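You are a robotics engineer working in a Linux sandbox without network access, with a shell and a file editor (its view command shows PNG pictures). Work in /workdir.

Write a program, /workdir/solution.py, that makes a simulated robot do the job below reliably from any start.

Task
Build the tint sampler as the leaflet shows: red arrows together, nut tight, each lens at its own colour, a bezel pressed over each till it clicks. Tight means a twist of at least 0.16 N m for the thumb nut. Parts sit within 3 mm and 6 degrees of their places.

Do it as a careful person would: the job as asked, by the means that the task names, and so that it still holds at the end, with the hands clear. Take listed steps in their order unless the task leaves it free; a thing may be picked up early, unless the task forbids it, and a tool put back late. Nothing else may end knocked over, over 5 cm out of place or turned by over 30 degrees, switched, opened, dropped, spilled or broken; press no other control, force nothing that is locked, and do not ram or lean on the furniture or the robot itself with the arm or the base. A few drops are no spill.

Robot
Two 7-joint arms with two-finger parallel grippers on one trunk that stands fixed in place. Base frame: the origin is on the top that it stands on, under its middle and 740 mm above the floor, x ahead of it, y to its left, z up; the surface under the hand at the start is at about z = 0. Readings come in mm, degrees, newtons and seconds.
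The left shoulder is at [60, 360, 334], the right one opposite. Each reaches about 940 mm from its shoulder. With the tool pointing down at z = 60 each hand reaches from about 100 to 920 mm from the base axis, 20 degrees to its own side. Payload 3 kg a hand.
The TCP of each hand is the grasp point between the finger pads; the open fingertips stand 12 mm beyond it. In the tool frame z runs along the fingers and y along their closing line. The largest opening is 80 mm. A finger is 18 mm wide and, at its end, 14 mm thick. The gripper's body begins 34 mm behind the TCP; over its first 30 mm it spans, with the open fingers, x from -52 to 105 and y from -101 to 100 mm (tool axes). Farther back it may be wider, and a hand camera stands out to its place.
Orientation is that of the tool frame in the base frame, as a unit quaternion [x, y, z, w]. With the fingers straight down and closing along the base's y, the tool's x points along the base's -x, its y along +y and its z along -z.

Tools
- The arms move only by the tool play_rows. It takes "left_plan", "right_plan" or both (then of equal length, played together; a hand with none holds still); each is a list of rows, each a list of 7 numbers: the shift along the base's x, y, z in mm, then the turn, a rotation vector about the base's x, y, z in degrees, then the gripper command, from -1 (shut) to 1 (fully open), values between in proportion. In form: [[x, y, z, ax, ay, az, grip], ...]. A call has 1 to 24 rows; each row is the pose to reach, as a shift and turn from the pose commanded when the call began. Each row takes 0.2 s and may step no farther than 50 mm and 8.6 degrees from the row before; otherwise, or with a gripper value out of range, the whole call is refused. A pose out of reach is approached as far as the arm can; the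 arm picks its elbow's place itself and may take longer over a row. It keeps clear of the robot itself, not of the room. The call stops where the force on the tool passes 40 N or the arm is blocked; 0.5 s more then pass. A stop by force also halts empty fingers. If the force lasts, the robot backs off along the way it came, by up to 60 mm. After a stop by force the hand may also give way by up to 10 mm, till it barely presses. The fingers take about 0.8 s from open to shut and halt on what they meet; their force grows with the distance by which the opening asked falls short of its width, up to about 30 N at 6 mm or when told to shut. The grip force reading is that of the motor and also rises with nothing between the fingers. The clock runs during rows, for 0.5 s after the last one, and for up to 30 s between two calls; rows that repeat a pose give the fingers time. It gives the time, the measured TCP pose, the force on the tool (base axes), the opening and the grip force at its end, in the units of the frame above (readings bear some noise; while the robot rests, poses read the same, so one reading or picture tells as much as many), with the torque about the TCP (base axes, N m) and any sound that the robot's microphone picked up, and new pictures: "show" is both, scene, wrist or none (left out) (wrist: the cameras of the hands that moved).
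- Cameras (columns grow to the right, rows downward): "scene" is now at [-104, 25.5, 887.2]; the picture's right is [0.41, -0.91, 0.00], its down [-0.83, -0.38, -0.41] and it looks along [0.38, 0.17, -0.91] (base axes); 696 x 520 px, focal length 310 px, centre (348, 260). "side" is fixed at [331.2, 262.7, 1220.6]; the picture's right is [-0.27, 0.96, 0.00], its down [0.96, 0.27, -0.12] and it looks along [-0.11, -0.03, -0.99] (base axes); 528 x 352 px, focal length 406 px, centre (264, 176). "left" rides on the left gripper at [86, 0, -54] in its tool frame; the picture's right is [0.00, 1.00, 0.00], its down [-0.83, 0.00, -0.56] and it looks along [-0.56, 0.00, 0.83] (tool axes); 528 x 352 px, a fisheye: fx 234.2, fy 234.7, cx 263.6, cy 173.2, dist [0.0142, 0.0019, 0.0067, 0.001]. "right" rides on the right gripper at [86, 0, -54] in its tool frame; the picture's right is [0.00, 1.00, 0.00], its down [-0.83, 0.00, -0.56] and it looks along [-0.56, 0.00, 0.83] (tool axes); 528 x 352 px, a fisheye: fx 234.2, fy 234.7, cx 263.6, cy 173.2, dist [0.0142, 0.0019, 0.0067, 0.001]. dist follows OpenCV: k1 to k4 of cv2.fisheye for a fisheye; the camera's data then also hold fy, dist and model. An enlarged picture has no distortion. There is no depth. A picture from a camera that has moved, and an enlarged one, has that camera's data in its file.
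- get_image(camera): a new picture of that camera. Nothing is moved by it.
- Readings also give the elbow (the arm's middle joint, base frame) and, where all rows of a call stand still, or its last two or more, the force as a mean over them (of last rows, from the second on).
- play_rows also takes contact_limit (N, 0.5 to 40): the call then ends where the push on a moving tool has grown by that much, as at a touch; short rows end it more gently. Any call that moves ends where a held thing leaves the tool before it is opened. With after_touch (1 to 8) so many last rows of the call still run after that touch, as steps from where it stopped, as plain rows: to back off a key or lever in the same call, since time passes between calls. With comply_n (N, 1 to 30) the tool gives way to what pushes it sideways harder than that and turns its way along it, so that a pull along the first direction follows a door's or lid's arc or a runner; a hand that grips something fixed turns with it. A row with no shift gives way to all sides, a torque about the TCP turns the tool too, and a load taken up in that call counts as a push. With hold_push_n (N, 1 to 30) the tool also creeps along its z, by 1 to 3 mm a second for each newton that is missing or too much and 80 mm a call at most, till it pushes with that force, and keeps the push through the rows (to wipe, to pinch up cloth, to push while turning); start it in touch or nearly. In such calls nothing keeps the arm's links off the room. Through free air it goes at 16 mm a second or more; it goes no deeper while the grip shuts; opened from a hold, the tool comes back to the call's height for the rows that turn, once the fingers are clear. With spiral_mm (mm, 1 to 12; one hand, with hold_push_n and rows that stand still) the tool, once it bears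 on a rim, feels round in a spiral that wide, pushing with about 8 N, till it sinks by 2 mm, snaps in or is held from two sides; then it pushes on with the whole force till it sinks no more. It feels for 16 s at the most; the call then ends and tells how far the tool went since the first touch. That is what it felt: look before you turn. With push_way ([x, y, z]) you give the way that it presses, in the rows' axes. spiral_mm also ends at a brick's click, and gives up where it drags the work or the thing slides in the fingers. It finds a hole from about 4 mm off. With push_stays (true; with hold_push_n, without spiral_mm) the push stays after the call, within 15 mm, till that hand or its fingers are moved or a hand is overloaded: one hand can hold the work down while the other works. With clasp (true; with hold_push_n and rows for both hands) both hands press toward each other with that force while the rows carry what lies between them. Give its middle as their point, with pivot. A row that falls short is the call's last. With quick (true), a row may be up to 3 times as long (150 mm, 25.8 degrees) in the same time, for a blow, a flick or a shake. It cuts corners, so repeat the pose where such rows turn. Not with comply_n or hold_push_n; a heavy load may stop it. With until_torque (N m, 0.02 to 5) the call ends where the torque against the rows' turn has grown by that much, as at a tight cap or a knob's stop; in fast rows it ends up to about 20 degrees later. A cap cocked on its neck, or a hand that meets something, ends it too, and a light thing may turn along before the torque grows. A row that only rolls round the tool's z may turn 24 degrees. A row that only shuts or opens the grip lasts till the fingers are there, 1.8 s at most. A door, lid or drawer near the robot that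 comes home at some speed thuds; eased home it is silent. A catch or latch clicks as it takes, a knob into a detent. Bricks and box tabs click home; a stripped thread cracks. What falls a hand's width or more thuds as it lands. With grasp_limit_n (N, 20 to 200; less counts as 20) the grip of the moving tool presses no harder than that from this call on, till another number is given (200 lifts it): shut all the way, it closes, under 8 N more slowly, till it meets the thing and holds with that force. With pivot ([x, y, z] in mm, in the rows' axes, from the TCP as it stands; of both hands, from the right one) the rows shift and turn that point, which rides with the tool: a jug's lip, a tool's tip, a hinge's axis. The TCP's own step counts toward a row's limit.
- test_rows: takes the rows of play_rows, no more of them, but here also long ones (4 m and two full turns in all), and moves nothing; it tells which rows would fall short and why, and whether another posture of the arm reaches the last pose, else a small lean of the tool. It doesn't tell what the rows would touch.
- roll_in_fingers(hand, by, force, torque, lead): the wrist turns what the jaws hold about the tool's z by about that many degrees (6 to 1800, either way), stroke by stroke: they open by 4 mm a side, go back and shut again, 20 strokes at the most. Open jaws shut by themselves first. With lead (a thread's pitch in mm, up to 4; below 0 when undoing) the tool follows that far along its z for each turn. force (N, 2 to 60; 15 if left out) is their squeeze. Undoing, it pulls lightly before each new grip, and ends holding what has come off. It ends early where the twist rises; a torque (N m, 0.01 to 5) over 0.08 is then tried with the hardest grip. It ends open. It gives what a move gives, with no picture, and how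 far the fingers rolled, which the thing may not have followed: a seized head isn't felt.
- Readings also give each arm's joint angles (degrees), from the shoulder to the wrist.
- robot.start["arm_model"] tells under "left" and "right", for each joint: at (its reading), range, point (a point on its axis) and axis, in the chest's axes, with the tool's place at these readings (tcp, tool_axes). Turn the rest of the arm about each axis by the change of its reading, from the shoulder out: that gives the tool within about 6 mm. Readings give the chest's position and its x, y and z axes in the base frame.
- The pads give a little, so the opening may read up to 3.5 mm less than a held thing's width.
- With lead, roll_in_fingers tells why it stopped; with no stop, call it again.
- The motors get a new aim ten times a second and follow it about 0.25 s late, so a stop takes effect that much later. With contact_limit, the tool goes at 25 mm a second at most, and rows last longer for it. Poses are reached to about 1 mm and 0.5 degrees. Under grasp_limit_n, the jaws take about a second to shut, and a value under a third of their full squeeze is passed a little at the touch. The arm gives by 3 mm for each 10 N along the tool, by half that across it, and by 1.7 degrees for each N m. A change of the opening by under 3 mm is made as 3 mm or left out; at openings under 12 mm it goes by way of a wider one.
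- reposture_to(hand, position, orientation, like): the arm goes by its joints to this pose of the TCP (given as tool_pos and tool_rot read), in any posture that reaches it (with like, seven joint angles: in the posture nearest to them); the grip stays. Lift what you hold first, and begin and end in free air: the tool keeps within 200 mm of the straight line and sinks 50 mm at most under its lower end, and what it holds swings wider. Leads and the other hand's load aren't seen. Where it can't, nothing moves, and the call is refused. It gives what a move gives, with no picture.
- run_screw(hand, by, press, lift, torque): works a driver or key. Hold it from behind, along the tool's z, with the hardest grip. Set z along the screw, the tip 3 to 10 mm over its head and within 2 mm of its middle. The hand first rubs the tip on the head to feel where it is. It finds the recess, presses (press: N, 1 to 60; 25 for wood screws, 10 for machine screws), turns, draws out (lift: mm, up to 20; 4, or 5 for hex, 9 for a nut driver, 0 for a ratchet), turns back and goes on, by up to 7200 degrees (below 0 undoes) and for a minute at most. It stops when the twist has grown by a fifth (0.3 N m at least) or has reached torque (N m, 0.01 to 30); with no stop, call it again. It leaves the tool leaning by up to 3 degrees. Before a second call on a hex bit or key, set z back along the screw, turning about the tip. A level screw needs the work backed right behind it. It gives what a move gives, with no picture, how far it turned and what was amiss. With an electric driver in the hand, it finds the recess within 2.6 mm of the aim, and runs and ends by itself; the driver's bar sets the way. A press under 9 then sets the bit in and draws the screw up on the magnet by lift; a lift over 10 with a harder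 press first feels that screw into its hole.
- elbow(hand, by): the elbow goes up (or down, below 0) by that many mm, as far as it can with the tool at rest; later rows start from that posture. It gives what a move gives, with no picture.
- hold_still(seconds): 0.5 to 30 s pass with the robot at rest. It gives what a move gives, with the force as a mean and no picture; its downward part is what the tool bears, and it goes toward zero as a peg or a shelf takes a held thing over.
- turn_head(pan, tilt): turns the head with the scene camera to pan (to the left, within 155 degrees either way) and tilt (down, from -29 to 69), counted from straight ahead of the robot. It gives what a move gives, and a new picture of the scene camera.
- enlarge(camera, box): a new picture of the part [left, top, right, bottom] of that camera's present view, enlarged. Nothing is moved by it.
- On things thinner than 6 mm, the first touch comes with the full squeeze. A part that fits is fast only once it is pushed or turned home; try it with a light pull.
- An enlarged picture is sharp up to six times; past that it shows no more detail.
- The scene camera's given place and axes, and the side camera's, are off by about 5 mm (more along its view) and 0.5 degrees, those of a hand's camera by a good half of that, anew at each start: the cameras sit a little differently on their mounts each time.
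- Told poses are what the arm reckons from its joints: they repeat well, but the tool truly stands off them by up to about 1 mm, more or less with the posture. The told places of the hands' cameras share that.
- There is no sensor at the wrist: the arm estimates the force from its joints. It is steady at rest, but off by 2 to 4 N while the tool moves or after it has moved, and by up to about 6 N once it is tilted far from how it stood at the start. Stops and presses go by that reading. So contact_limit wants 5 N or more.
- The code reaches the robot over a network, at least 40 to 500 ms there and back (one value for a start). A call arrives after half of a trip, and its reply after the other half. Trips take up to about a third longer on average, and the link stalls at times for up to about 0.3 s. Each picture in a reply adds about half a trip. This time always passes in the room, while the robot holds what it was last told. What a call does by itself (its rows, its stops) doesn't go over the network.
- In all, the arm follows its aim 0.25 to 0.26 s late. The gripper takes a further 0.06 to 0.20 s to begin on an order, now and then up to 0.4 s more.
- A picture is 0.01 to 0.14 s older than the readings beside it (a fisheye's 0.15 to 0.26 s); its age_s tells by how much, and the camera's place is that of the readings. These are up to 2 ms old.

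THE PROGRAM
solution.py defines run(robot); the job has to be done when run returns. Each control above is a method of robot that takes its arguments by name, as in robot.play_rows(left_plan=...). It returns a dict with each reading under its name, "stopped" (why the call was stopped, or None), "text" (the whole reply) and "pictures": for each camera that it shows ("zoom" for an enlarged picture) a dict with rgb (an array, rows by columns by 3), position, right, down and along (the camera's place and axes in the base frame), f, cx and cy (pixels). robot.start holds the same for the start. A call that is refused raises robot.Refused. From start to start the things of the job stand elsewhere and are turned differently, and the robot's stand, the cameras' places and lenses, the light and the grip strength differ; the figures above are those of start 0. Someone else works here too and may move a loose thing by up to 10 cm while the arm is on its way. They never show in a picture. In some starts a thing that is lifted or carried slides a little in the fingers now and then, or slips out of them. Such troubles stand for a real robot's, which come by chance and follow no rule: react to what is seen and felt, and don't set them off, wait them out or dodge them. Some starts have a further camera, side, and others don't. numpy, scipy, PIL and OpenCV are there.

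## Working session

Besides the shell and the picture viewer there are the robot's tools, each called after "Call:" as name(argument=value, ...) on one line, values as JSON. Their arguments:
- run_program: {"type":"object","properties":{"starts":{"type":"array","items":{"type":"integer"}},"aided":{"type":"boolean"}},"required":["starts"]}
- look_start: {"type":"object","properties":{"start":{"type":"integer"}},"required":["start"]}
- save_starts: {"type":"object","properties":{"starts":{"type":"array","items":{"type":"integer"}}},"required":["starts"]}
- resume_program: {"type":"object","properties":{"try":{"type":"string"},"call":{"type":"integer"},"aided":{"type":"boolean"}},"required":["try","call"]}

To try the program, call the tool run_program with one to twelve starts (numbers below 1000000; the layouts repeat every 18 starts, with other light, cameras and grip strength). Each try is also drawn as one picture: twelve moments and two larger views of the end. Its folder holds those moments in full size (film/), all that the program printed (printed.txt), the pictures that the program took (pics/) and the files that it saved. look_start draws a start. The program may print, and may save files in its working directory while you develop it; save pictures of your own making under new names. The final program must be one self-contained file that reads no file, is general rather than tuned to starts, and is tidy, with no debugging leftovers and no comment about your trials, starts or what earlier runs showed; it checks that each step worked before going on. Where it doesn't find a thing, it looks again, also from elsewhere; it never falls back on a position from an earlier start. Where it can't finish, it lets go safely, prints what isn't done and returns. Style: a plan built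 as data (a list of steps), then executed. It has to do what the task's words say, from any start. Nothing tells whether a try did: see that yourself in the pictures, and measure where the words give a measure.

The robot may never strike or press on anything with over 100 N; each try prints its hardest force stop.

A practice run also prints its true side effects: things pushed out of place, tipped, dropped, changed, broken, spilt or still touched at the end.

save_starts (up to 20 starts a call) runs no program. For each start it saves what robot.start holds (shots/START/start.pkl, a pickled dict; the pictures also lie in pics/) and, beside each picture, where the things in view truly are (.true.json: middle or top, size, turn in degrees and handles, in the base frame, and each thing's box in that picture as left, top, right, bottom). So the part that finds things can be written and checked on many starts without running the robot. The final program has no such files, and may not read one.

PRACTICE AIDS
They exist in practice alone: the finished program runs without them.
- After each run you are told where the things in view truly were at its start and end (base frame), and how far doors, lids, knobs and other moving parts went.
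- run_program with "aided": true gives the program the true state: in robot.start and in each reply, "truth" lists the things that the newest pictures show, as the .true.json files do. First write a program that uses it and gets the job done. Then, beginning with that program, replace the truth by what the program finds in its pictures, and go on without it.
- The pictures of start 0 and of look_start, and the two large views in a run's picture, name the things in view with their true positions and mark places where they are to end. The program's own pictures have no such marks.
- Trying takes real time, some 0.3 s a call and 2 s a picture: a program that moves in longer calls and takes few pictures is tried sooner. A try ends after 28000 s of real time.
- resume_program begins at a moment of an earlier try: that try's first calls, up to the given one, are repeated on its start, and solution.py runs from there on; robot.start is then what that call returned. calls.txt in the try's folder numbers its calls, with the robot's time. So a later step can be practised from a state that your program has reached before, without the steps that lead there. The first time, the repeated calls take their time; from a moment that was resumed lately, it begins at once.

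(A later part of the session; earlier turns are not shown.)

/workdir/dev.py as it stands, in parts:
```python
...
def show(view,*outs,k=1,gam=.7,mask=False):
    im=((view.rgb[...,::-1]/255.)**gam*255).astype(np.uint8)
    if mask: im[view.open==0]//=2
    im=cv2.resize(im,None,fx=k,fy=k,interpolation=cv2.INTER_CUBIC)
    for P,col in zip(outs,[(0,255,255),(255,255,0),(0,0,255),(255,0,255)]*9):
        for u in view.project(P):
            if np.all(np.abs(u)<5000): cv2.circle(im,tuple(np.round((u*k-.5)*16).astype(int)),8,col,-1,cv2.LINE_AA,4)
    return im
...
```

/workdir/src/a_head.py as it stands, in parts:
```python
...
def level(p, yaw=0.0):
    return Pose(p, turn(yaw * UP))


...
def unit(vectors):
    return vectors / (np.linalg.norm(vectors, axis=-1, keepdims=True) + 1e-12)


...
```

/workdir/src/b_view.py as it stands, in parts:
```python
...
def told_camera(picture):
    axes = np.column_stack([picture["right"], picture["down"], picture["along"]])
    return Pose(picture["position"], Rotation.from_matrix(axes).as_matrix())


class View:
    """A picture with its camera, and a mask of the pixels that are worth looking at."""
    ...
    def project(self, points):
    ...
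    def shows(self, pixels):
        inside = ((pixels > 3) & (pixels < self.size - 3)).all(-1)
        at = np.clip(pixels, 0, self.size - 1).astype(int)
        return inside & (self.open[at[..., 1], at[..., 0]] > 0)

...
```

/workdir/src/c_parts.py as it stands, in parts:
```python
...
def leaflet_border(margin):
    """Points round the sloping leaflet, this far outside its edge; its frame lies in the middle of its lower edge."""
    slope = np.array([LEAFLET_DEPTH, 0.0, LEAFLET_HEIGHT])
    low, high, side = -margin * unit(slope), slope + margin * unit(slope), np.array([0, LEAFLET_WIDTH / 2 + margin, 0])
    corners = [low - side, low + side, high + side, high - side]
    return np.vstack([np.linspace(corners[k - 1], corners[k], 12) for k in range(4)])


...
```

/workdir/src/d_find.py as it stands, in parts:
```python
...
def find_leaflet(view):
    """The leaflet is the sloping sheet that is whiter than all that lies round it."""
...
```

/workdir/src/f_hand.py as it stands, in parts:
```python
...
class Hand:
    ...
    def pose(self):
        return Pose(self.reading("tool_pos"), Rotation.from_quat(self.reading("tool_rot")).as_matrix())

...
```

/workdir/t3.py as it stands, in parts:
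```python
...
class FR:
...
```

```bash
cd /workdir && cat src/b_view.py src/d_find.py
```

```text
# ---------------------------------------------------------------- pictures

Outline = namedtuple("Outline", "points tangents")
Fit = namedtuple("Fit", "pose support")


def circle(x, y, z, radius, step=2.0):
    angles = np.linspace(0, 360, int(np.clip(2 * np.pi * radius / step, 24, 180)), endpoint=False)
    return Outline([x, y, z] + radius * heading(angles), heading(angles + 90))


def line(start, end, count=20):
    return Outline(np.linspace(start, end, count), np.tile(unit(np.subtract(end, start)), (count, 1)))


def joined(outlines):
    return Outline(*(np.vstack(arrays) for arrays in zip(*outlines)))


def in_sight(outline, eye, tubes):
    """The part of an outline that upright tubes (x, y, inner and outer radius, foot, top) don't hide."""
    points = outline.points
    slope = (eye - points)[:, :2] / (eye - points)[:, 2:]
    seen = np.ones(len(points), bool)
    for x, y, inner, outer, foot, top in tubes:
        start = points[:, :2] - [x, y]
        low, high = np.maximum(foot - points[:, 2], 0.3), top - points[:, 2]
        nearest = np.clip(-(start * slope).sum(1) / ((slope ** 2).sum(1) + 1e-9), low, high)
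        radii = [np.linalg.norm(start + slope * rise[:, None], axis=1) for rise in (low, high, nearest)]
        seen &= (high < low) | (np.max(radii, 0) < inner) | (np.min(radii, 0) > outer)
    return Outline(points[seen], outline.tangents[seen])


def thin_edges(rgb, blur):
    """Edges one pixel wide, as complex numbers of doubled angle whose size nears 1 on a clear edge."""
    smooth = cv2.GaussianBlur(rgb, (0, 0), blur)
    slope = (cv2.Sobel(smooth, cv2.CV_32F, 1, 0) + 1j * cv2.Sobel(smooth, cv2.CV_32F, 0, 1)) * blur / 8
    doubled = (slope ** 2).sum(2)
    gradient = 100 * np.sqrt(doubled)
    ridge = cv2.Canny(gradient.real.astype(np.int16), gradient.imag.astype(np.int16), 50, 70, L2gradient=True) > 0
    return ridge * doubled / (np.abs(doubled) + (0.04 * (smooth.mean(2) + 16)) ** 2)


def widened(edges, width):
    """Thin edges spread out to this many pixels."""
    real, imaginary = (cv2.GaussianBlur(part.astype(np.float32), (0, 0), width) for part in (edges.real, edges.imag))
    field = (real + 1j * imaginary) * width * np.sqrt(2 * np.pi)
    return field / np.maximum(1, np.abs(field))


def told_camera(picture):
    axes = np.column_stack([picture["right"], picture["down"], picture["along"]])
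    return Pose(picture["position"], Rotation.from_matrix(axes).as_matrix())


class View:
    """A picture with its camera, and a mask of the pixels that are worth looking at."""

    def __init__(self, picture, camera):
        self.rgb = np.asarray(picture["rgb"], np.float32)
        self.camera = camera
        self.focal = np.array([picture["f"], picture.get("fy", picture["f"])])
        self.centre = np.array([picture["cx"], picture["cy"]])
        self.fisheye = picture.get("dist")
        self.size = np.array(self.rgb.shape[1::-1])
        self.open = np.ones(self.rgb.shape[:2], np.uint8)
        if self.fisheye is not None:
            rows, columns = np.indices(self.open.shape)
            self.open[np.hypot(columns - self.centre[0], rows - self.centre[1]) > 1.08 * self.focal[0]] = 0

    def project(self, points):
        local = (np.asarray(points, float) - self.camera.p) @ self.camera.R
        if self.fisheye is None:
            return local[..., :2] / np.maximum(local[..., 2:], 1.0) * self.focal + self.centre
        off = np.linalg.norm(local[..., :2], axis=-1, keepdims=True) + 1e-9
        angle = np.arctan2(off, local[..., 2:])
        bent = angle * np.polyval([*self.fisheye[::-1], 1.0], angle ** 2)
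        return local[..., :2] / off * bent * self.focal + self.centre

    def scale(self, points):
        """Pixels for each mm at these points."""
        return self.focal[0] / np.linalg.norm(np.asarray(points) - self.camera.p, axis=-1)

    def hide(self, points):
        """Masks the convex body with these corners."""
        hull = cv2.convexHull(np.clip(self.project(points), -8000, 8000).astype(np.int32))
        cv2.fillConvexPoly(self.open, hull, 0)

    def shows(self, pixels):
        inside = ((pixels > 3) & (pixels < self.size - 3)).all(-1)
        at = np.clip(pixels, 0, self.size - 1).astype(int)
        return inside & (self.open[at[..., 1], at[..., 0]] > 0)

    def sample(self, pixels):
        at = [pixels[..., 1] - 0.5, pixels[..., 0] - 0.5]
        return np.stack([map_coordinates(self.rgb[..., k], at, order=1, mode="nearest") for k in range(3)], -1)

    def colours(self, points):
        """The colours at those of the points that are in the picture."""
        pixels = self.project(points)
        return self.sample(pixels[self.shows(pixels)])

    def trace(self, outline, pose):
        """An outline in the picture: its pixels and their normals."""
        pixels = self.project(pose(outline.points))
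        along = unit(self.project(pose(outline.points + 0.1 * outline.tangents)) - pixels)
        return pixels, along[:, ::-1] * [1, -1]

    def edges(self, pixels, normals, reach):
        """The clearest edge within reach (pixels) across each point: its pixel and its contrast."""
        steps = np.arange(-np.ceil(reach.max()) - 3, np.ceil(reach.max()) + 3.1, 0.5)
        across = pixels[:, None] + steps[:, None] * normals[:, None]
        along = normals[:, None, ::-1] * [1, -1]
        profiles = np.mean([self.sample(across + k * along) for k in (-2.4, -1.2, 0, 1.2, 2.4)], 0)
        slope = np.linalg.norm(gaussian_filter1d(profiles, 2.0, axis=1, order=1, mode="nearest"), axis=2)
        before, here, after = slope[:, :-2], slope[:, 1:-1], slope[:, 2:]
        off = steps[1:-1] / reach[:, None]
        merit = here * (here >= before) * (here > after) * (np.abs(off) <= 1) * (1 - 0.6 * off ** 2)
        rows, best = np.arange(len(pixels)), merit.argmax(1)
        before, here, after = before[rows, best], here[rows, best], after[rows, best]
        shift = steps[1:-1][best] + 0.25 * (before - after) / np.minimum(before - 2 * here + after, -1e-9)
        found = merit[rows, best] > 0
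        return pixels + (shift * found)[:, None] * normals, found * here / (profiles[rows, best + 1].mean(1) + 16)

    def refine(self, outline, guess, spread, change):
        """Moves a pose, from a first change of the guess, till its outline lies on the picture's edges."""
        def moved(change):
            return guess @ Pose(change[:3], turn(change[3:]))

        stiffness = np.diag(1 / np.square(spread))
        for reach in (0.8, 0.6, 0.4):
            pixels, normals = self.trace(outline, moved(change))
            width = np.maximum(reach * self.scale(moved(change)(outline.points)), 1.5)
            seen = self.shows(pixels + normals * width[:, None]) & self.shows(pixels - normals * width[:, None])
            if seen.sum() < 20:
                return Fit(guess, 0.0)
            points, normals, width = outline.points[seen], normals[seen], width[seen]
            edges, contrast = self.edges(pixels[seen], normals, width)
            trust = np.clip((contrast - 0.006) / 0.02, 0, 1)

            def misses(change):
                return ((self.project(moved(change)(points)) - edges) * normals).sum(1)

            slopes = np.column_stack([(misses(change + 0.01 * e) - misses(change)) / 0.01 for e in np.eye(6)])
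            for _ in range(4):
                miss = misses(change)
                weight = 0.25 * trust / (1 + (miss / (0.5 * width)) ** 2) ** 2
                change = change - np.linalg.solve(slopes.T @ (slopes * weight[:, None]) + stiffness,
                                                  slopes.T @ (miss * weight) + stiffness @ change)
        return Fit(moved(change), float(np.mean((trust > 0.2) & (np.abs(misses(change)) < 0.6 * width))))

    def locate(self, shape, guess, spread):
        """Fits a shape to the picture; the support is the share of its visible outline that lies on edges.

        spread holds the expected errors of the guess: three shifts and three turns in its own axes.
        """
        outline = in_sight(shape.outline, guess.inverse()(self.camera.p), shape.tubes)
        pixels, normals = self.trace(outline, guess)
        seen = np.flatnonzero(self.shows(pixels))
        if len(seen) < 20:
            return Fit(guess, 0.0)
        seen = seen[::1 + len(seen) // 200]
        facing = (normals[seen, 0] - 1j * normals[seen, 1]) ** 2
        scale = np.median(self.scale(guess(outline.points[seen])))
        edges = thin_edges(self.rgb, np.clip(0.35 * scale, 1.0, 1.8)) * self.open
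        lever = np.repeat([1.0, np.degrees(1 / shape.radius)], 3)
        random = np.random.default_rng(0)
        changes = random.normal(size=(2400, 6)) * spread
        for tolerance in (1.2, 0.6, 0.3):
            turns = guess.R @ turn(changes[:, 3:])
            pixels = self.project(outline.points[seen] @ turns.transpose(0, 2, 1) + guess(changes[:, None, :3]))
            at = np.clip(pixels, 0, self.size - 1).astype(int)
            field = widened(edges, max(0.8, tolerance * scale))
            scores = (field[at[..., 1], at[..., 0]] * facing).real.mean(1) - 0.004 * ((changes / spread) ** 2).sum(1)
            best = changes[np.argsort(-scores)[:40]]
            jitter = np.minimum(0.5 * np.asarray(spread), 0.6 * tolerance * lever)
            changes = np.repeat(best, 20, 0) + random.normal(size=(800, 6)) * jitter
        return max((self.refine(outline, guess, spread, change) for change in best[:12:4]), key=lambda fit: fit.support)


# ---------------------------------------------------------------- finding things

def flat(*heights):
    return [level(height * UP) for height in heights]


def leaning(heights, tilts):
    return [level(height * UP, yaw).turned(tilt * heading(yaw + 90)) for height, tilt, yaw in grid(heights, tilts, range(0, 360, 30))]


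def matches(view, shape, lies, centre, reach):
    """Where a shape matches the edges within reach of a point: Fits, the best first.

    lies are the poses, at x = y = 0, in which it may lie. The search runs in the picture as it would look from above.
    """
    centre, eye = np.array([*centre[:2], np.mean([lie.p[2] for lie in lies]) + shape.height]), view.camera.p
    step = min(3.0, shape.radius / 20)
    half = int((reach + 1.4 * shape.radius) / step)
    offsets = step * np.arange(-half, half + 1)
    pixels = view.project(centre + grid(offsets, offsets, [0])).reshape(len(offsets), -1, 2)
    zoom = step * view.scale(centre)
    smooth = cv2.GaussianBlur(view.rgb, (0, 0), 0.35 * zoom)
    from_above = cv2.remap(smooth, (pixels - 0.5).astype(np.float32), None, cv2.INTER_LINEAR)
    field = widened(thin_edges(from_above, max(1.0, 0.7 / zoom)) * view.shows(pixels), 1.2)

    def flattened(points):
        return (eye + (points - eye) * (centre[2] - eye[2]) / (points[:, 2:] - eye[2]) - centre)[:, :2] / step

    found = []
    for lie in lies:
        growth = (centre[2] - eye[2]) / (lie.p[2] + shape.height - eye[2])
        pose = lie.shifted((eye + (centre - eye) / growth) * [1, 1, 0])
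        outline = visible(shape, pose, view)
        points = flattened(pose(outline.points))
        along = unit(flattened(pose(outline.points + 0.1 * outline.tangents)) - points)
        size = int(np.abs(points).max()) + 1
        pattern = np.zeros((2 * size + 1, 2 * size + 1), complex)
        np.add.at(pattern, tuple(np.round(points).astype(int).T + size), (along[:, 0] - 1j * along[:, 1]) ** 2)
        scores = sum(cv2.filter2D(part(field).astype(np.float32), -1, part(pattern), borderType=cv2.BORDER_CONSTANT)
                     for part in (np.real, np.imag)) / len(points)
        for row, column in np.argwhere((scores == maximum_filter(scores, 15)) & (scores > 0.3)):
            shift = np.array([offsets[row], offsets[column], 0.0])
            if np.abs(shift).max() <= reach:
                found.append(Fit(pose.shifted(shift / growth), float(scores[row, column])))
    return sorted(found, key=lambda fit: -fit.support)


def find_leaflet(view):
    """The leaflet is the sloping sheet that is whiter than all that lies round it."""
    white = cv2.GaussianBlur(view.rgb.min(2), (0, 0), 1.5) / np.percentile(view.rgb.min(2), 95)

    def whiteness(points):
        at = np.clip(view.project(points), 0, view.size - 1).astype(int)
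        return white[at[..., 1], at[..., 0]]

    best = np.array([500.0, 0.0, 0.0])
    for reach, step in (([250, 650, 30], [14, 14, 5]), ([15, 15, 5], [3, 3, 1])):
        tries = best + grid(*(np.arange(-r, r + 1, s) for r, s in zip(reach, step)))
        axes, places = turn(tries[:, 2:] * UP).transpose(0, 2, 1), tries[:, None] * [1, 1, 0]
        inside, outside = (whiteness(leaflet_border(margin) @ axes + places) for margin in (-9, 9))
        scores = np.clip(inside - outside, -0.4, 0.4).mean(1)
        best = tries[scores.argmax()]
    return Fit(level(best * [1, 1, 0], best[2]), float(scores.max() / 0.4))


def redness(colours):
    return (colours[..., 0] - colours[..., 1:].max(-1)) / (colours.sum(-1) + 30)


def ring_colour(view, pose, radii, height):
    """The median colour on rings round a part's axis; NaN if they are out of sight."""
    colours = view.colours(pose(np.vstack([circle(0, 0, height, radius).points for radius in radii])))
    return np.median(colours, 0) if len(colours) else np.full(3, np.nan)


def facing_arrow(view, kind, pose):
    """The pose of the foot or the wheel, turned so that its x axis points at the red arrow; None if none shows."""
    radius, height, step = (118.0, FOOT_TOP, 0.25) if kind == "foot" else (103.5, PLATE, 45.0)
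    angles = np.arange(0.0, 360.0, step)
    patch = grid([radius - 2.5, radius, radius + 2.5], np.arange(-3.0, 3.1), [height])
    pixels = view.project(pose(patch @ turn(angles[:, None] * UP).transpose(0, 2, 1)))
    red = (redness(view.sample(pixels)) * view.shows(pixels)).mean(1)
    return pose.turned(angles[red.argmax()] * UP) if red.max() > np.median(red) + 0.07 else None


def unlikeness(colours, names):
    """How far each colour is from each of the named tints."""
    return np.nan_to_num(((unit(np.array(colours))[:, None] - unit(np.array([TINTS[name] for name in names]))) ** 2).sum(-1))


def read_dots(view, wheel):
    """For each colour, the number of the pocket that has its dot."""
    eye, colours = wheel.inverse()(view.camera.p), []
    for centre in DOTS:
        seen = view.colours(wheel(in_sight(circle(*centre, 6.0), eye, SHAPES["wheel"].tubes).points))
        colours.append(np.median(seen, 0) if len(seen) else np.full(3, np.nan))
    if np.isnan(colours).any(1).sum() > 1:
        return None
    return {list(TINTS)[name]: int(pocket) for pocket, name in zip(*linear_sum_assignment(unlikeness(colours, TINTS)))}


def holds_lens(view, pocket):
    """A lens lightens the dark ledge that it lies on."""
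    away = bearing(pocket.inverse()(view.camera.p)) + 180
    ledge = view.colours(pocket(18.8 * heading(away + np.arange(-60, 61, 5)) + LENS_EDGE * UP))
    return len(ledge) > 0 and np.median(ledge.max(1)) > 1.4 * ring_colour(view, pocket, [26, 28], 0).max()


# How each kind is looked for from afar: the ways that it may lie, and the least support that counts.
FROM_AFAR = {
    "foot": (flat(0), 0.5),
    "wheel": ([level([0, 0, 0], yaw) for yaw in range(0, 45, 5)], 0.45),
    "nut": (flat(0), 0.5),
    "bezel": (flat(0), 0.58),
    "lens": (flat(PEG_TOP) + leaning([PEG_TOP], [40]), 0.52),
}
Sighting = namedtuple("Sighting", "kind pose support colour rough")


def sightings(view, kind, centre, reach, rough):
    """All that looks like a thing of this kind within reach of a point."""
    shape, (lies, least) = SHAPES[kind], FROM_AFAR[kind]
    found, seen = [], []
    for pose, support in matches(view, shape, lies, centre, reach):
        if support < least or any(apart(pose.p, other) < 0.6 * shape.radius for other in seen):
            continue
        seen.append(pose.p)
        colour = ring_colour(view, pose, shape.radius * np.array([0.65, 0.75, 0.85]), shape.height)
        if kind in ("foot", "wheel"):
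            pose = facing_arrow(view, kind, view.locate(shape, pose, np.array([3, 3, 0.5, 0.05, 0.05, 3])).pose)
        if pose and (kind != "nut" or redness(colour) > 0.15):
            found.append(Sighting(kind, level(pose.p, pose.yaw), support - 0.002 * pose.tilt, colour, rough))
    return found


def pinpoint(view, thing, reach):
    """Exactly how a thing lies, from a close view of the place where it is expected; None if it isn't there."""
    shape, near = SHAPES[thing.kind], thing.pose
    if thing.kind == "foot":
        guesses = [([level([0, 0, 0], near.yaw)], [2, 2, 0.7, 0.1, 0.1, 0.01])]
    elif thing.kind == "wheel":
        guesses = [([level(z * UP, near.yaw + off) for z, off in grid([0, FOOT_TOP], [-4, 0, 4])], [2, 2, 1, 0.1, 0.1, 2])]
    else:
        heights = np.arange(0, 60 if thing.kind == "nut" else 36, 4)
        guesses = [(flat(*heights), [1.5, 1.5, 2, 0.1, 0.1, 0.1]), (flat(*heights), [2, 2, 3, 5, 5, 0.1]),
                   (leaning(heights[1::3], [20, 40]), [2.5, 2.5, 4, 6, 6, 0.1])]
    best = Fit(None, 0.55)
    for lies, spread in guesses:
        for guess in matches(view, shape, lies, near.p, reach)[:3]:
            fit = view.locate(shape, guess.pose, np.array(spread))
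            best = fit if fit.support > best.support + 0.02 else best
        if best.support > 0.9:
            break
    if best.pose and thing.kind in ("foot", "wheel"):
        return facing_arrow(view, thing.kind, best.pose) or best.pose
    return best.pose


def bare_places(view, mat):
    """Places where the table shows nothing but the mat's colour, and how far that holds round each."""
    step, xs, ys = 10.0, np.arange(0.0, 700.0, 10.0), np.arange(-800.0, 800.0, 10.0)
    places = grid(xs, ys, [0])
    pixels = view.project(places)
    bare = (np.linalg.norm(unit(view.sample(pixels)) - unit(mat), axis=1) < 0.15) & view.shows(pixels)
    room = step * distance_transform_edt(np.pad(bare.reshape(len(xs), -1), 1))[1:-1, 1:-1]
    return places, room.ravel()
```

```bash
cd /workdir && cat dev.py xcommon.py lay.py t3.py t10.py t12.py x1.py | cut -c1-260
```

```text
import pickle, json, glob, os
from mont import mont
for _f in sorted(glob.glob('/workdir/src/[a-y]_*.py')): exec(compile(open(_f).read(),_f,'exec'))
def load(f):
    if f.endswith('.pkl'): return pickle.load(open(f,'rb'))
    d=json.load(open(f[:-4]+'.json')); d['rgb']=cv2.imread(f)[...,::-1].copy(); return d
def show(view,*outs,k=1,gam=.7,mask=False):
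    im=((view.rgb[...,::-1]/255.)**gam*255).astype(np.uint8)
    if mask: im[view.open==0]//=2
    im=cv2.resize(im,None,fx=k,fy=k,interpolation=cv2.INTER_CUBIC)
    for P,col in zip(outs,[(0,255,255),(255,255,0),(0,0,255),(255,0,255)]*9):
        for u in view.project(P):
            if np.all(np.abs(u)<5000): cv2.circle(im,tuple(np.round((u*k-.5)*16).astype(int)),8,col,-1,cv2.LINE_AA,4)
    return im
np.set_printoptions(precision=2,suppress=True,linewidth=160)
import sys; sys.path.insert(0,'/workdir')
from dev import *
def snap(name,view,*outs,**k):
    cv2.imwrite(name+'.png',show(view,*outs,**k)); keep(name,view)
def keep(name,view):
    d=dict(view.__dict__); d['rgb']=d['rgb'].astype(np.uint8); pickle.dump(d,open(name+'.pkl','wb'))
def lv(f):
    v=View.__new__(View); v.__dict__=pickle.load(open(f,'rb')); v.rgb=v.rgb.astype(np.float32); return v
def pf(tag,f): print(tag,f.pose.p,'yaw %.2f'%f.pose.yaw,'tilt',f.pose.R[:2,2]*57.3,'sup %.2f'%f.support)
def st(h,tag,r=None):
    r=r or {}; extra={k:v for k,v in r.items() if not k.startswith(('left','right','chest','head','stopped','stops so')) and k not in('text','pictures','time_s','truth') and v is not None}
    print(tag,'t',h.link.readings['time_s'],'at',h.pose.p,'e',h.pose.p-h.aim.p,'F',h.reading('wrist_force'),'Tz',h.reading('wrist_torque')[2],'w',h.width,extra or '',(r.get('stopped') or '')[:75])
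def resumed(robot,start):
    s=pickle.load(open(f'/workdir/shots/{start%18}/start.pkl','rb'))
    class R:
        def __getattr__(self,n): return getattr(robot,n)
    r=R(); r.start=s; link=Link(r); L=Hand(link,'left'); R_=Hand(link,'right')
    link('hold_still',seconds=.5)
    for h in(L,R_): h.aim=h.pose; h.opening=h.width if h.reading('grip_force')<10 else 0
    return link,L,R_
def go(h,p,yaw,swing=0):
    q=h.chain.solve(np.array(p,float),yaw,swing)[0]; t=h.link.readings['time_s']; q0=h.posture
    try: h.take_posture(q); print('go',p,yaw,swing,'dt %.1f'%(h.link.readings['time_s']-t),'q',h.posture.round(),'err',np.abs(h.posture-q).max().round(1),(h.pose.p-p).round(1))
    except Setback as e: print('FAIL',p,yaw,swing,q,e)
import json,glob,numpy as np
def layout(i):
    T={}
    for f in glob.glob(f'/workdir/shots/{i%18}/pics/*.true.json'):
        for t in json.load(open(f))['things']:
            T[(t['name'],tuple(t['centre']))]=t
    out={}
    for (n,c),t in T.items(): out.setdefault(n.split()[-2] if 'disc' in n else ('bezel' if 'bezel' in n else n.split()[-1]),[]).append((*c,t['yaw']))
    return {k:np.array(v) for k,v in out.items()}
if __name__=='__main__':
  for i in range(18):
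    L=layout(i); f=lambda a:'(%d,%d)'%tuple(a[:2])
    l=L['lens']
    print(i,'foot',f(L['foot'][0]),int(L['foot'][0][3]),'wheel',f(L['wheel'][0]) if 'wheel' in L else None,int(L['wheel'][0][3]) if 'wheel' in L else '','nut',f(L['nut'][0]) if 'nut' in L else None,'lens x%d..%d y%d..%d'%(l[:,0].min(),l[:,0].max(),l[:,1].min()
from dev import *
from lay import layout
import time
class FR:
    Refused=KeyError
    def __init__(s,i): s.start=pickle.load(open(f'/workdir/shots/{i}/start.pkl','rb'))
def setup(i):
    link=Link(FR(i)); link.readings=dict(link.readings); H=[Hand(link,s) for s in('left','right')]; room=Room(H)
    for h in H:
        def tp(q,h=h): link.readings[h.side+'_joint angles']=q; h.n=getattr(h,'n',0)+1
        h.take_posture=tp
    return link,H,room
if __name__=='__main__':
  for i in range(18):
    link,H,room=setup(i); t=time.time()
    for h in H: room.park(h)
    o=[h.n for h in H]
    for h,sg in zip(H,(1,-1)): room.travel(h,h.chain.solve([430,640*sg,400],-150*sg)[0])
    print(i,o,[h.n for h in H],round(time.time()-t,2),H[0].posture,H[1].posture)
exec(open('xcommon.py').read())
from lay import layout
from t3 import FR
import time,sys
LEAF={}
def fake(i):
    job=Job(FR(i)); job.link.readings=dict(job.link.readings); L=layout(i); st=job.stock
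    for h in job.hands:
        def tp(q,h=h):
            r=job.link.readings; r[h.side+'_joint angles']=q; _,_,p,R=h.chain.forward(q[None]); r[h.side+'_tool_pos']=p[0]; r[h.side+'_tool_rot']=Rotation.from_matrix(R[0]).as_quat(); h.n=getattr(h,'n',0)+1
        h.take_posture=tp
    for h in job.hands: job.room.park(h)
    pic=job.link.readings['pictures']['scene']; job.room.leaflet=find_leaflet(View(pic,told_camera(pic))).pose
    lv_=lambda r,z:level([r[0],r[1],z],r[3]-90)
    st.foot.pose=lv_(L['foot'][0],0); st.wheel.pose=lv_(L['wheel'][0],0); st.nut.pose=lv_(L['nut'][0],0)
    for t,r in zip(st.lenses.values(),L['lens']): t.pose=lv_(r,20); job.room.things.append(Thing('peg',pose=lv_(r,0)))
    for t,r in zip(st.bezels,L['bezel']): t.pose=lv_(r,0)
    return job
if __name__=='__main__':
  for i in (map(int,sys.argv[1:]) if sys.argv[1:] else range(18)):
    job=fake(i); st,H,room=job.stock,job.handler,job.room; out=[]; t0=time.time()
    def do(things,seat):
        thing,take,direct=H.choose(things,seat); h=take.hand; h.n=0; tag='%s%s%.0f'%(thing.kind[0],h.side[0].upper(),take.merit)
        try:
            room.travel(take); h.load=thing; g=grasp_point(thing.kind,thing.pose); h.hold=Pose(g,h.pose.R).inverse()@thing.pose
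            job.link.readings[h.side+'_width']=GRIPS[thing.kind].width
            if direct:
                o=room.travel
                def tr(s): out.append(tag+'/%.0f'%s.merit); return o(s)
                room.travel=tr
                try: H.carry(h,seat)
                finally: room.travel=o
                if h.n>3: out[-1]+='(%d)'%h.n
            else: out.append(tag+'/RELAY')
        except Setback as e: out.append(tag+' FAIL[%s %s]'%(thing.pose.p.round(),e))
        h.load=None; thing.pose=seat; return thing
    W=st.foot.pose.shifted(22*UP); do([st.wheel],W); st.fit(st.wheel,Pose([0,0,0]))
    do([st.nut],W.shifted(32*UP))
    for h in job.hands:
        s,span=room.swivel(h,W.p+48*UP,44); out.append('sw%.0f:%d'%(s.merit,span))
    for k,t in enumerate(st.lenses.values()):
        if t.pose: do([t],W@Pose(POCKETS[k]))
    B=[b for b in st.bezels if b.pose]
    for k in range(len(B)): B.remove(do(B,W@Pose(POCKETS[k])))
    print(i,room.leaflet.p.round(),'%.0fs'%(time.time()-t0),' '.join(out))
from t10 import *
job=fake(2); st,H,room=job.stock,job.handler,job.room
LOG=json.load(open('runs/026_start38/log.json')); rows=[]
for side,a,q,b,r,dt in LOG:
    h=job.hands[side=='right']; c=h.chain; a,q,b=map(np.array,(a,q,b)); s=np.linspace(0,1,30)[:,None]; Q=a+s*(q-a); pts,dirs,P,R=c.forward(Q)
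    stray=np.linalg.norm(P-P[0]-s*(P[-1]-P[0]),axis=1).max(); sink=min(P[0,2],P[-1,2])-P[:,2].min(); tilt=np.degrees(np.arccos(-R[:,2,2].max()))
    up,out=arm_balls(c,Q,tool_balls(60)); 
    rows.append((r=='ok',stray,sink,tilt,np.abs(b-q).max(),dt))
    if r!='ok' or np.abs(b-q).max()>8: print(side,a.round(),q.round(),b.round() if r=='ok' or 'refused' not in r else '',r[:90],'stray %.0f sink %.0f tilt %.0f'%(stray,sink,tilt),P[[0,-1]].round().tolist())
rows=np.array(rows); ok=rows[rows[:,0]>0]; print('ok max',ok.max(0),'p90',np.percentile(ok,90,axis=0),'mean',ok.mean(0))
print()
for side,a,q,b,r,dt in LOG:
    if q[3]>160: print(side[0],np.round(q).astype(int),r[:20],end=' | ')
c=job.hands[0].chain
for side,a,q,b,r,dt in LOG:
    if 'force' in r: print('\n',c.forward(np.array([a,b,q]))[2:], dt)
def run(robot):
    import json
    job=Job(robot); room=job.room; job.get_ready(); job.stock.survey(); rng=np.random.default_rng(1); LOG=[]
    def tp(h,q,o=Hand.take_posture):
        a=h.posture; t=h.link.readings['time_s']
        try: o(h,q); r='ok'
        except Setback as e: r=str(e); raise
        finally: LOG.append((h.side,a.tolist(),q.tolist(),h.posture.tolist(),r,h.link.readings['time_s']-t)); json.dump(LOG,open('log.json','w'))
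    Hand.take_posture=tp
    for k in range(90):
        h=job.hands[k>=60]; room.whim=[0,6,15][k%3]
        p=np.array([rng.uniform(120,480),rng.uniform(-250,650) if k<60 else rng.uniform(-600,250),40])
        s=job.handler.stance([h],p,60,[rng.uniform(0,360)])
        try: room.travel(s)
        except Setback as e: pass
    print(len(LOG),sum(l[4]!='ok' for l in LOG))
```

View /workdir/start0/pics/000_scene.png

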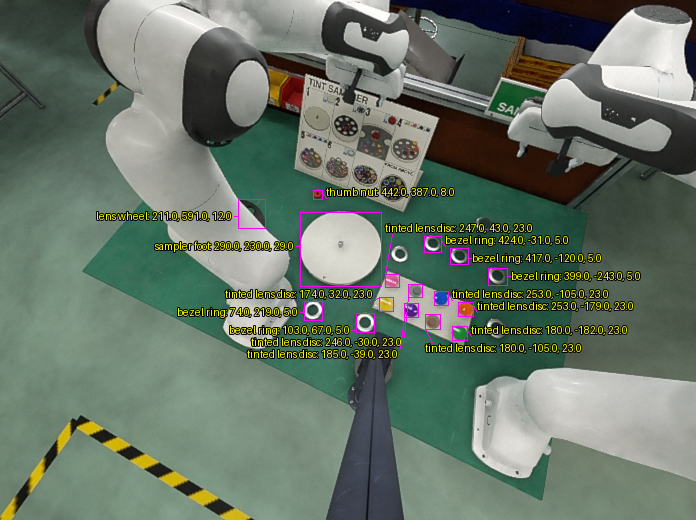

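```bash
cd /workdir && cat mont.py; cat > t13.py <<'E'
exec(open('xcommon.py').read())
from t3 import FR
ims=[]
for i in (2,4,7,11):
    s=FR(i).start; P=s['pictures']; print(i,list(P))
    sc=View(P['scene'],told_camera(P['scene'])); f=find_leaflet(sc); print(f.pose.p,f.pose.yaw,f.support)
    for n in P:
        v=View(P[n],told_camera(P[n])); im=show(v,f.pose(leaflet_border(0)),k=1)
        ims.append(cv2.resize(im,(528,380)))
    if len(P)==3: ims.append(np.zeros((380,528,3),np.uint8))
cv2.imwrite('v/a.png',np.vstack([np.hstack(ims[k:k+4]) for k in range(0,16,4)]))
E
python t13.py; grep -h -o '"name": "[^"]*"' shots/*/pics/*.true.json | sort | uniq -c
```

```text
import sys,cv2,numpy as np
def mont(files,out,cols=2,size=None,label=True):
    ims=[cv2.imread(f) if isinstance(f,str) else f for f in files]
    if size: ims=[cv2.resize(i,None,fx=size/max(i.shape[:2]),fy=size/max(i.shape[:2]),interpolation=cv2.INTER_AREA if size<max(i.shape[:2]) else cv2.INTER_CUBIC) for i in ims]
    h=max(i.shape[0] for i in ims); w=max(i.shape[1] for i in ims)
    rows=(len(ims)+cols-1)//cols
    M=np.zeros((rows*h,cols*w,3),np.uint8)
    for k,i in enumerate(ims):
        y,x=k//cols*h,k%cols*w
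        M[y:y+i.shape[0],x:x+i.shape[1]]=i
        if label and isinstance(files[k],str): cv2.putText(M,files[k].split('/')[-1][:-4],(x+3,y+12),0,0.42,(0,255,255),1)
    cv2.imwrite(out,M)
if __name__=='__main__':
    mont(sys.argv[4:],sys.argv[1],int(sys.argv[2]),int(sys.argv[3]) or None)
2 ['scene', 'right', 'left', 'side']
[552. 176.   0.] 1.0 0.6842535734176636
4 ['scene', 'right', 'left', 'side']
[530. 145.   0.] 1.0 0.7726604342460632
7 ['scene', 'right', 'left', 'side']
[569. 212.   0.] 2.0 0.7387199401855469
11 ['scene', 'right', 'left', 'side']
[538. 232.   0.] 0.0 0.8792904615402222
    360 "name": "bezel ring"
     72 "name": "lens wheel"
     72 "name": "sampler foot"
     72 "name": "thumb nut"
    576 "name": "tinted lens disc"
```

View /workdir/v/a.png

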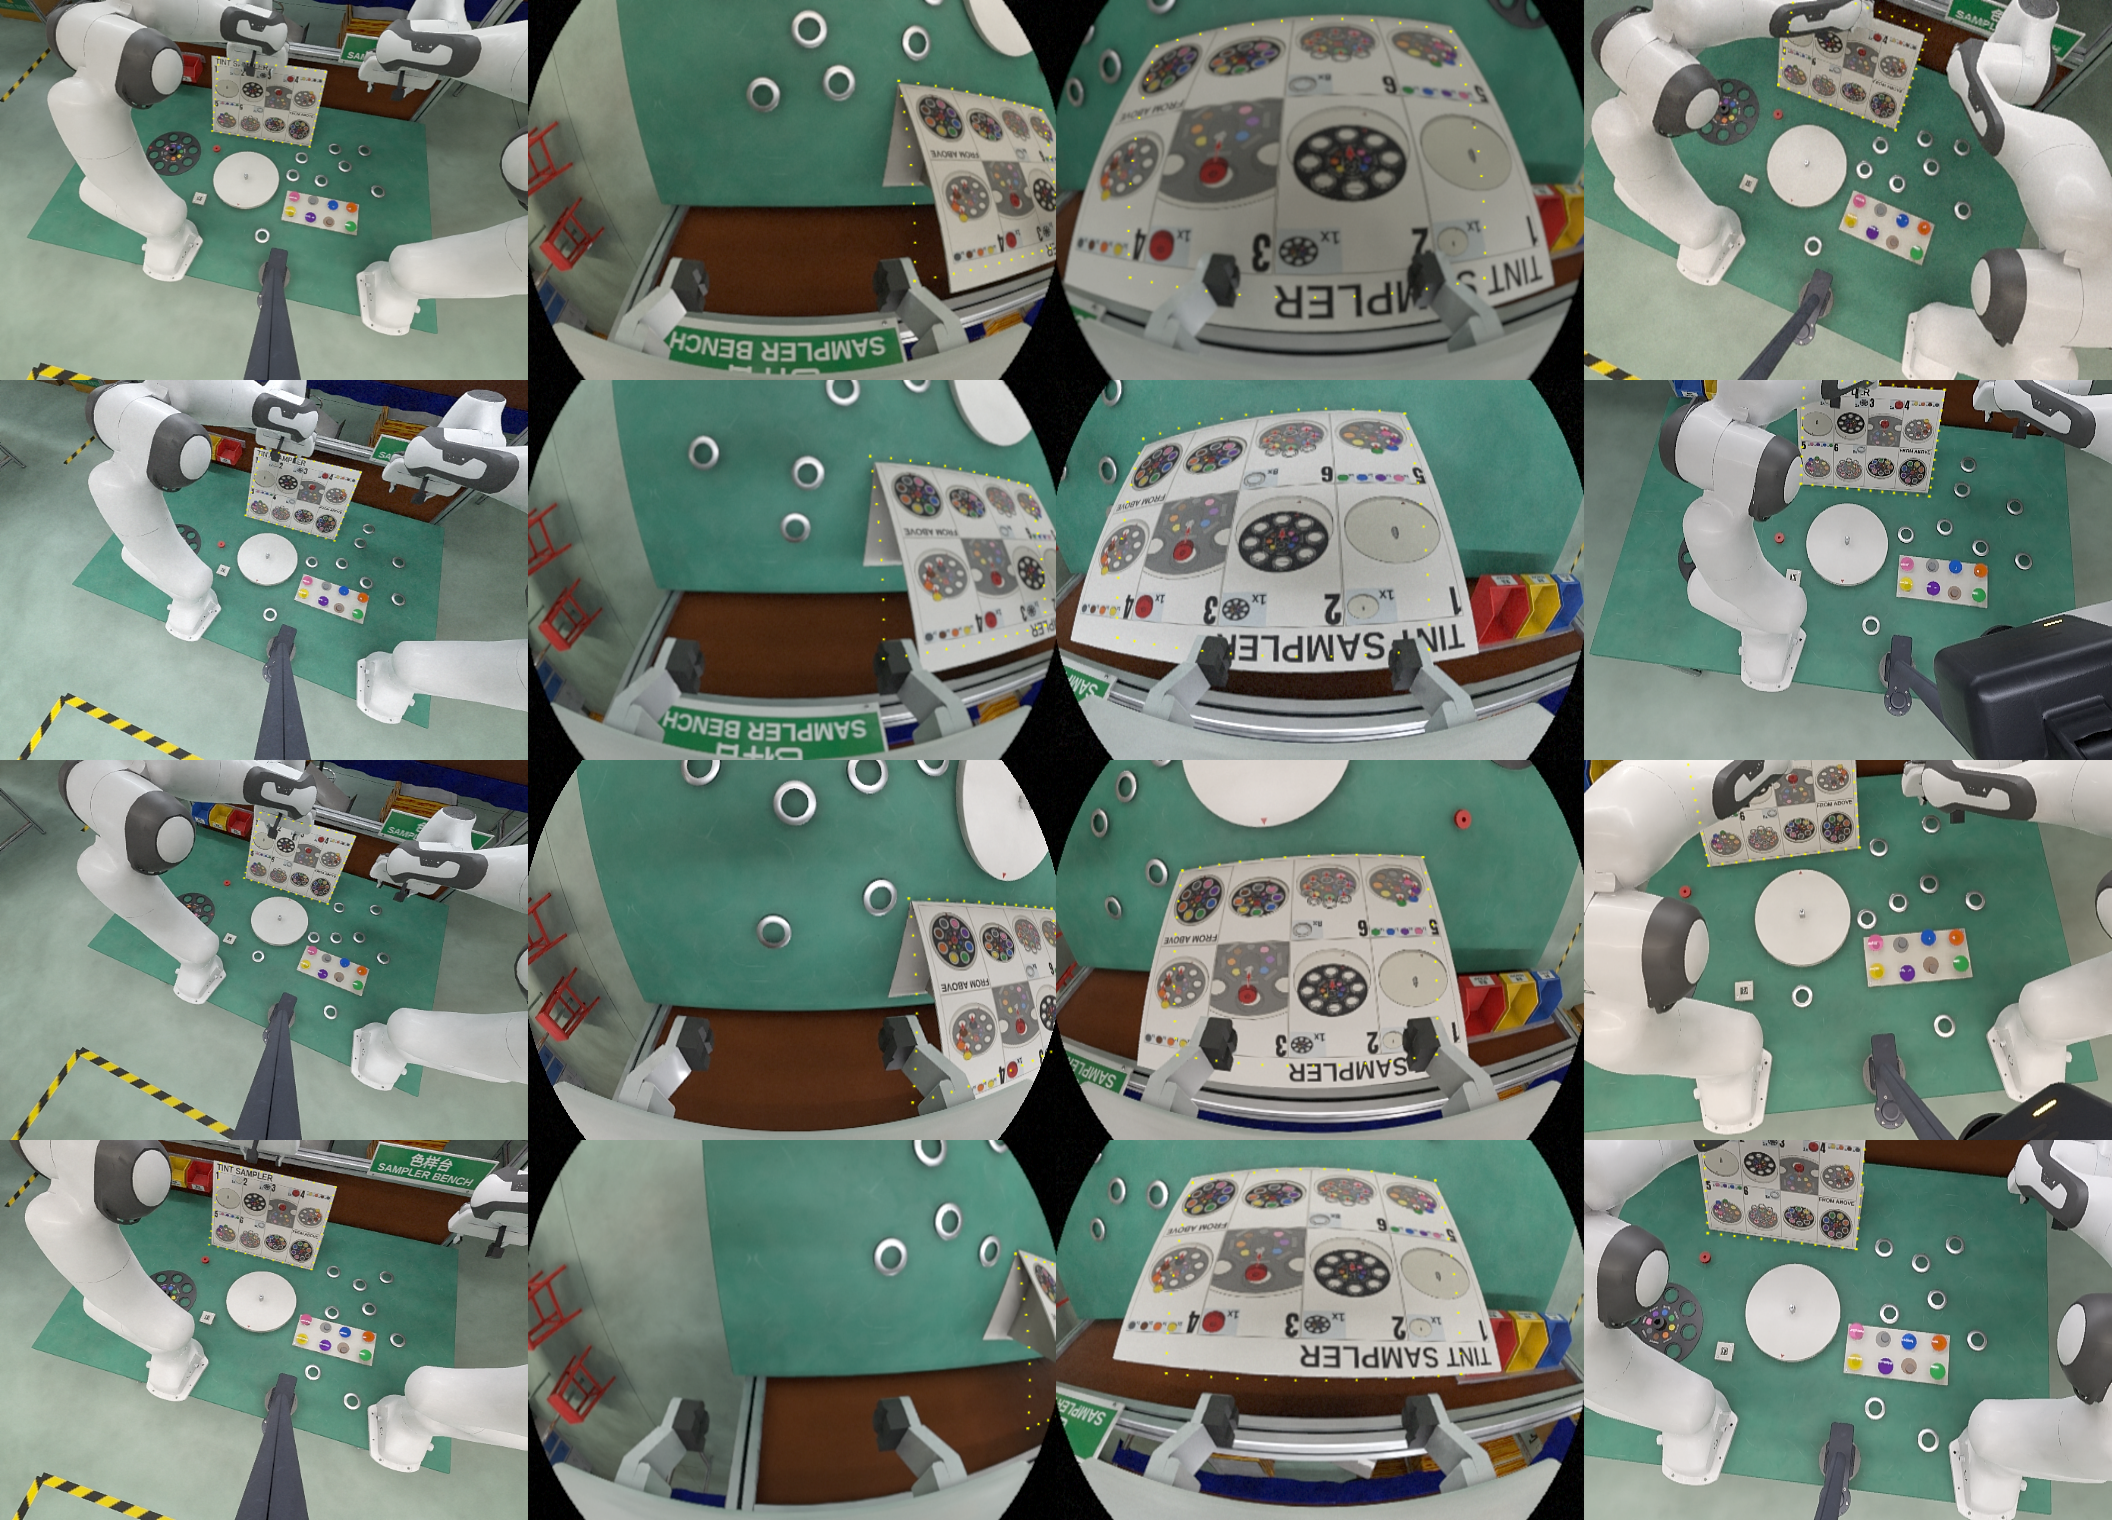

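```bash
cd /workdir && cat > t13.py <<'E'
exec(open('xcommon.py').read())
from t3 import FR
from scipy.optimize import differential_evolution
def border(m,D,H,W):
    slope=np.array([D,0,H]); low,high,side=-m*unit(slope),slope+m*unit(slope),np.array([0,W/2+m,0])
    c=[low-side,low+side,high+side,high-side]
    return np.vstack([np.linspace(c[k-1],c[k],30) for k in range(4)])
ims=[]
for i in (4,7,11,0,5,13):
    P=FR(i).start['pictures']; V={n:View(P[n],told_camera(P[n])) for n in P}
    f=find_leaflet(V['scene']); Wt={n:cv2.GaussianBlur(v.rgb.min(2),(0,0),1.2)/np.percentile(v.rgb.min(2),95) for n,v in V.items()}
    def sc(x):
        pose=level([x[0],x[1],0],x[2]); t=0
        for n,v in V.items():
            m=5 if n in('scene','side') else 3
            a,b=(v.project(pose(border(k,*x[3:]))) for k in(-m,m)); ok=v.shows(a)&v.shows(b)
            g=lambda p:map_coordinates(Wt[n],[p[:,1]-.5,p[:,0]-.5],order=1,mode='nearest')
            t+=(np.clip(g(a)-g(b),-.4,.4)*ok).mean()*(2 if n=='left' else 1)
        return -t
    p=f.pose.p
    r=differential_evolution(sc,[(p[0]-20,p[0]+20),(p[1]-20,p[1]+20),(f.pose.yaw-4,f.pose.yaw+4),(100,240),(190,290),(390,440)],seed=0,maxiter=120,tol=1e-3,polish=False)
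    print(i,p,f.pose.yaw,r.x.round(1),round(r.fun,2))
    x=r.x; ims+=[cv2.resize(show(V[n],level([x[0],x[1],0],x[2])(border(0,*x[3:]))),(528,380)) for n in('scene','left','right')]
cv2.imwrite('v/a.png',np.vstack([np.hstack(ims[k:k+3]) for k in range(0,9,3)]))
E
python t13.py
```

```text
4 [530. 145.   0.] 1.0 [534.4 148.3   2.2 148.5 260.9 418.8] -1.37
7 [569. 212.   0.] 2.0 [568.4 210.4   2.  146.1 267.7 421.2] -1.24
11 [538. 232.   0.] 0.0 [535.8 229.4  -1.4 151.3 265.2 422.5] -1.31
0 [510. 311.  -0.] -2.0 [500.9 307.7  -2.1 154.3 264.5 425.4] -1.21
5 [564. 229.   0.] 5.0 [551.5 219.3   5.5 153.8 269.1 431.6] -1.19
13 [569. 157.  -0.] -8.0 [557.8 153.1  -6.2 123.  220.  422.6] -0.91
```

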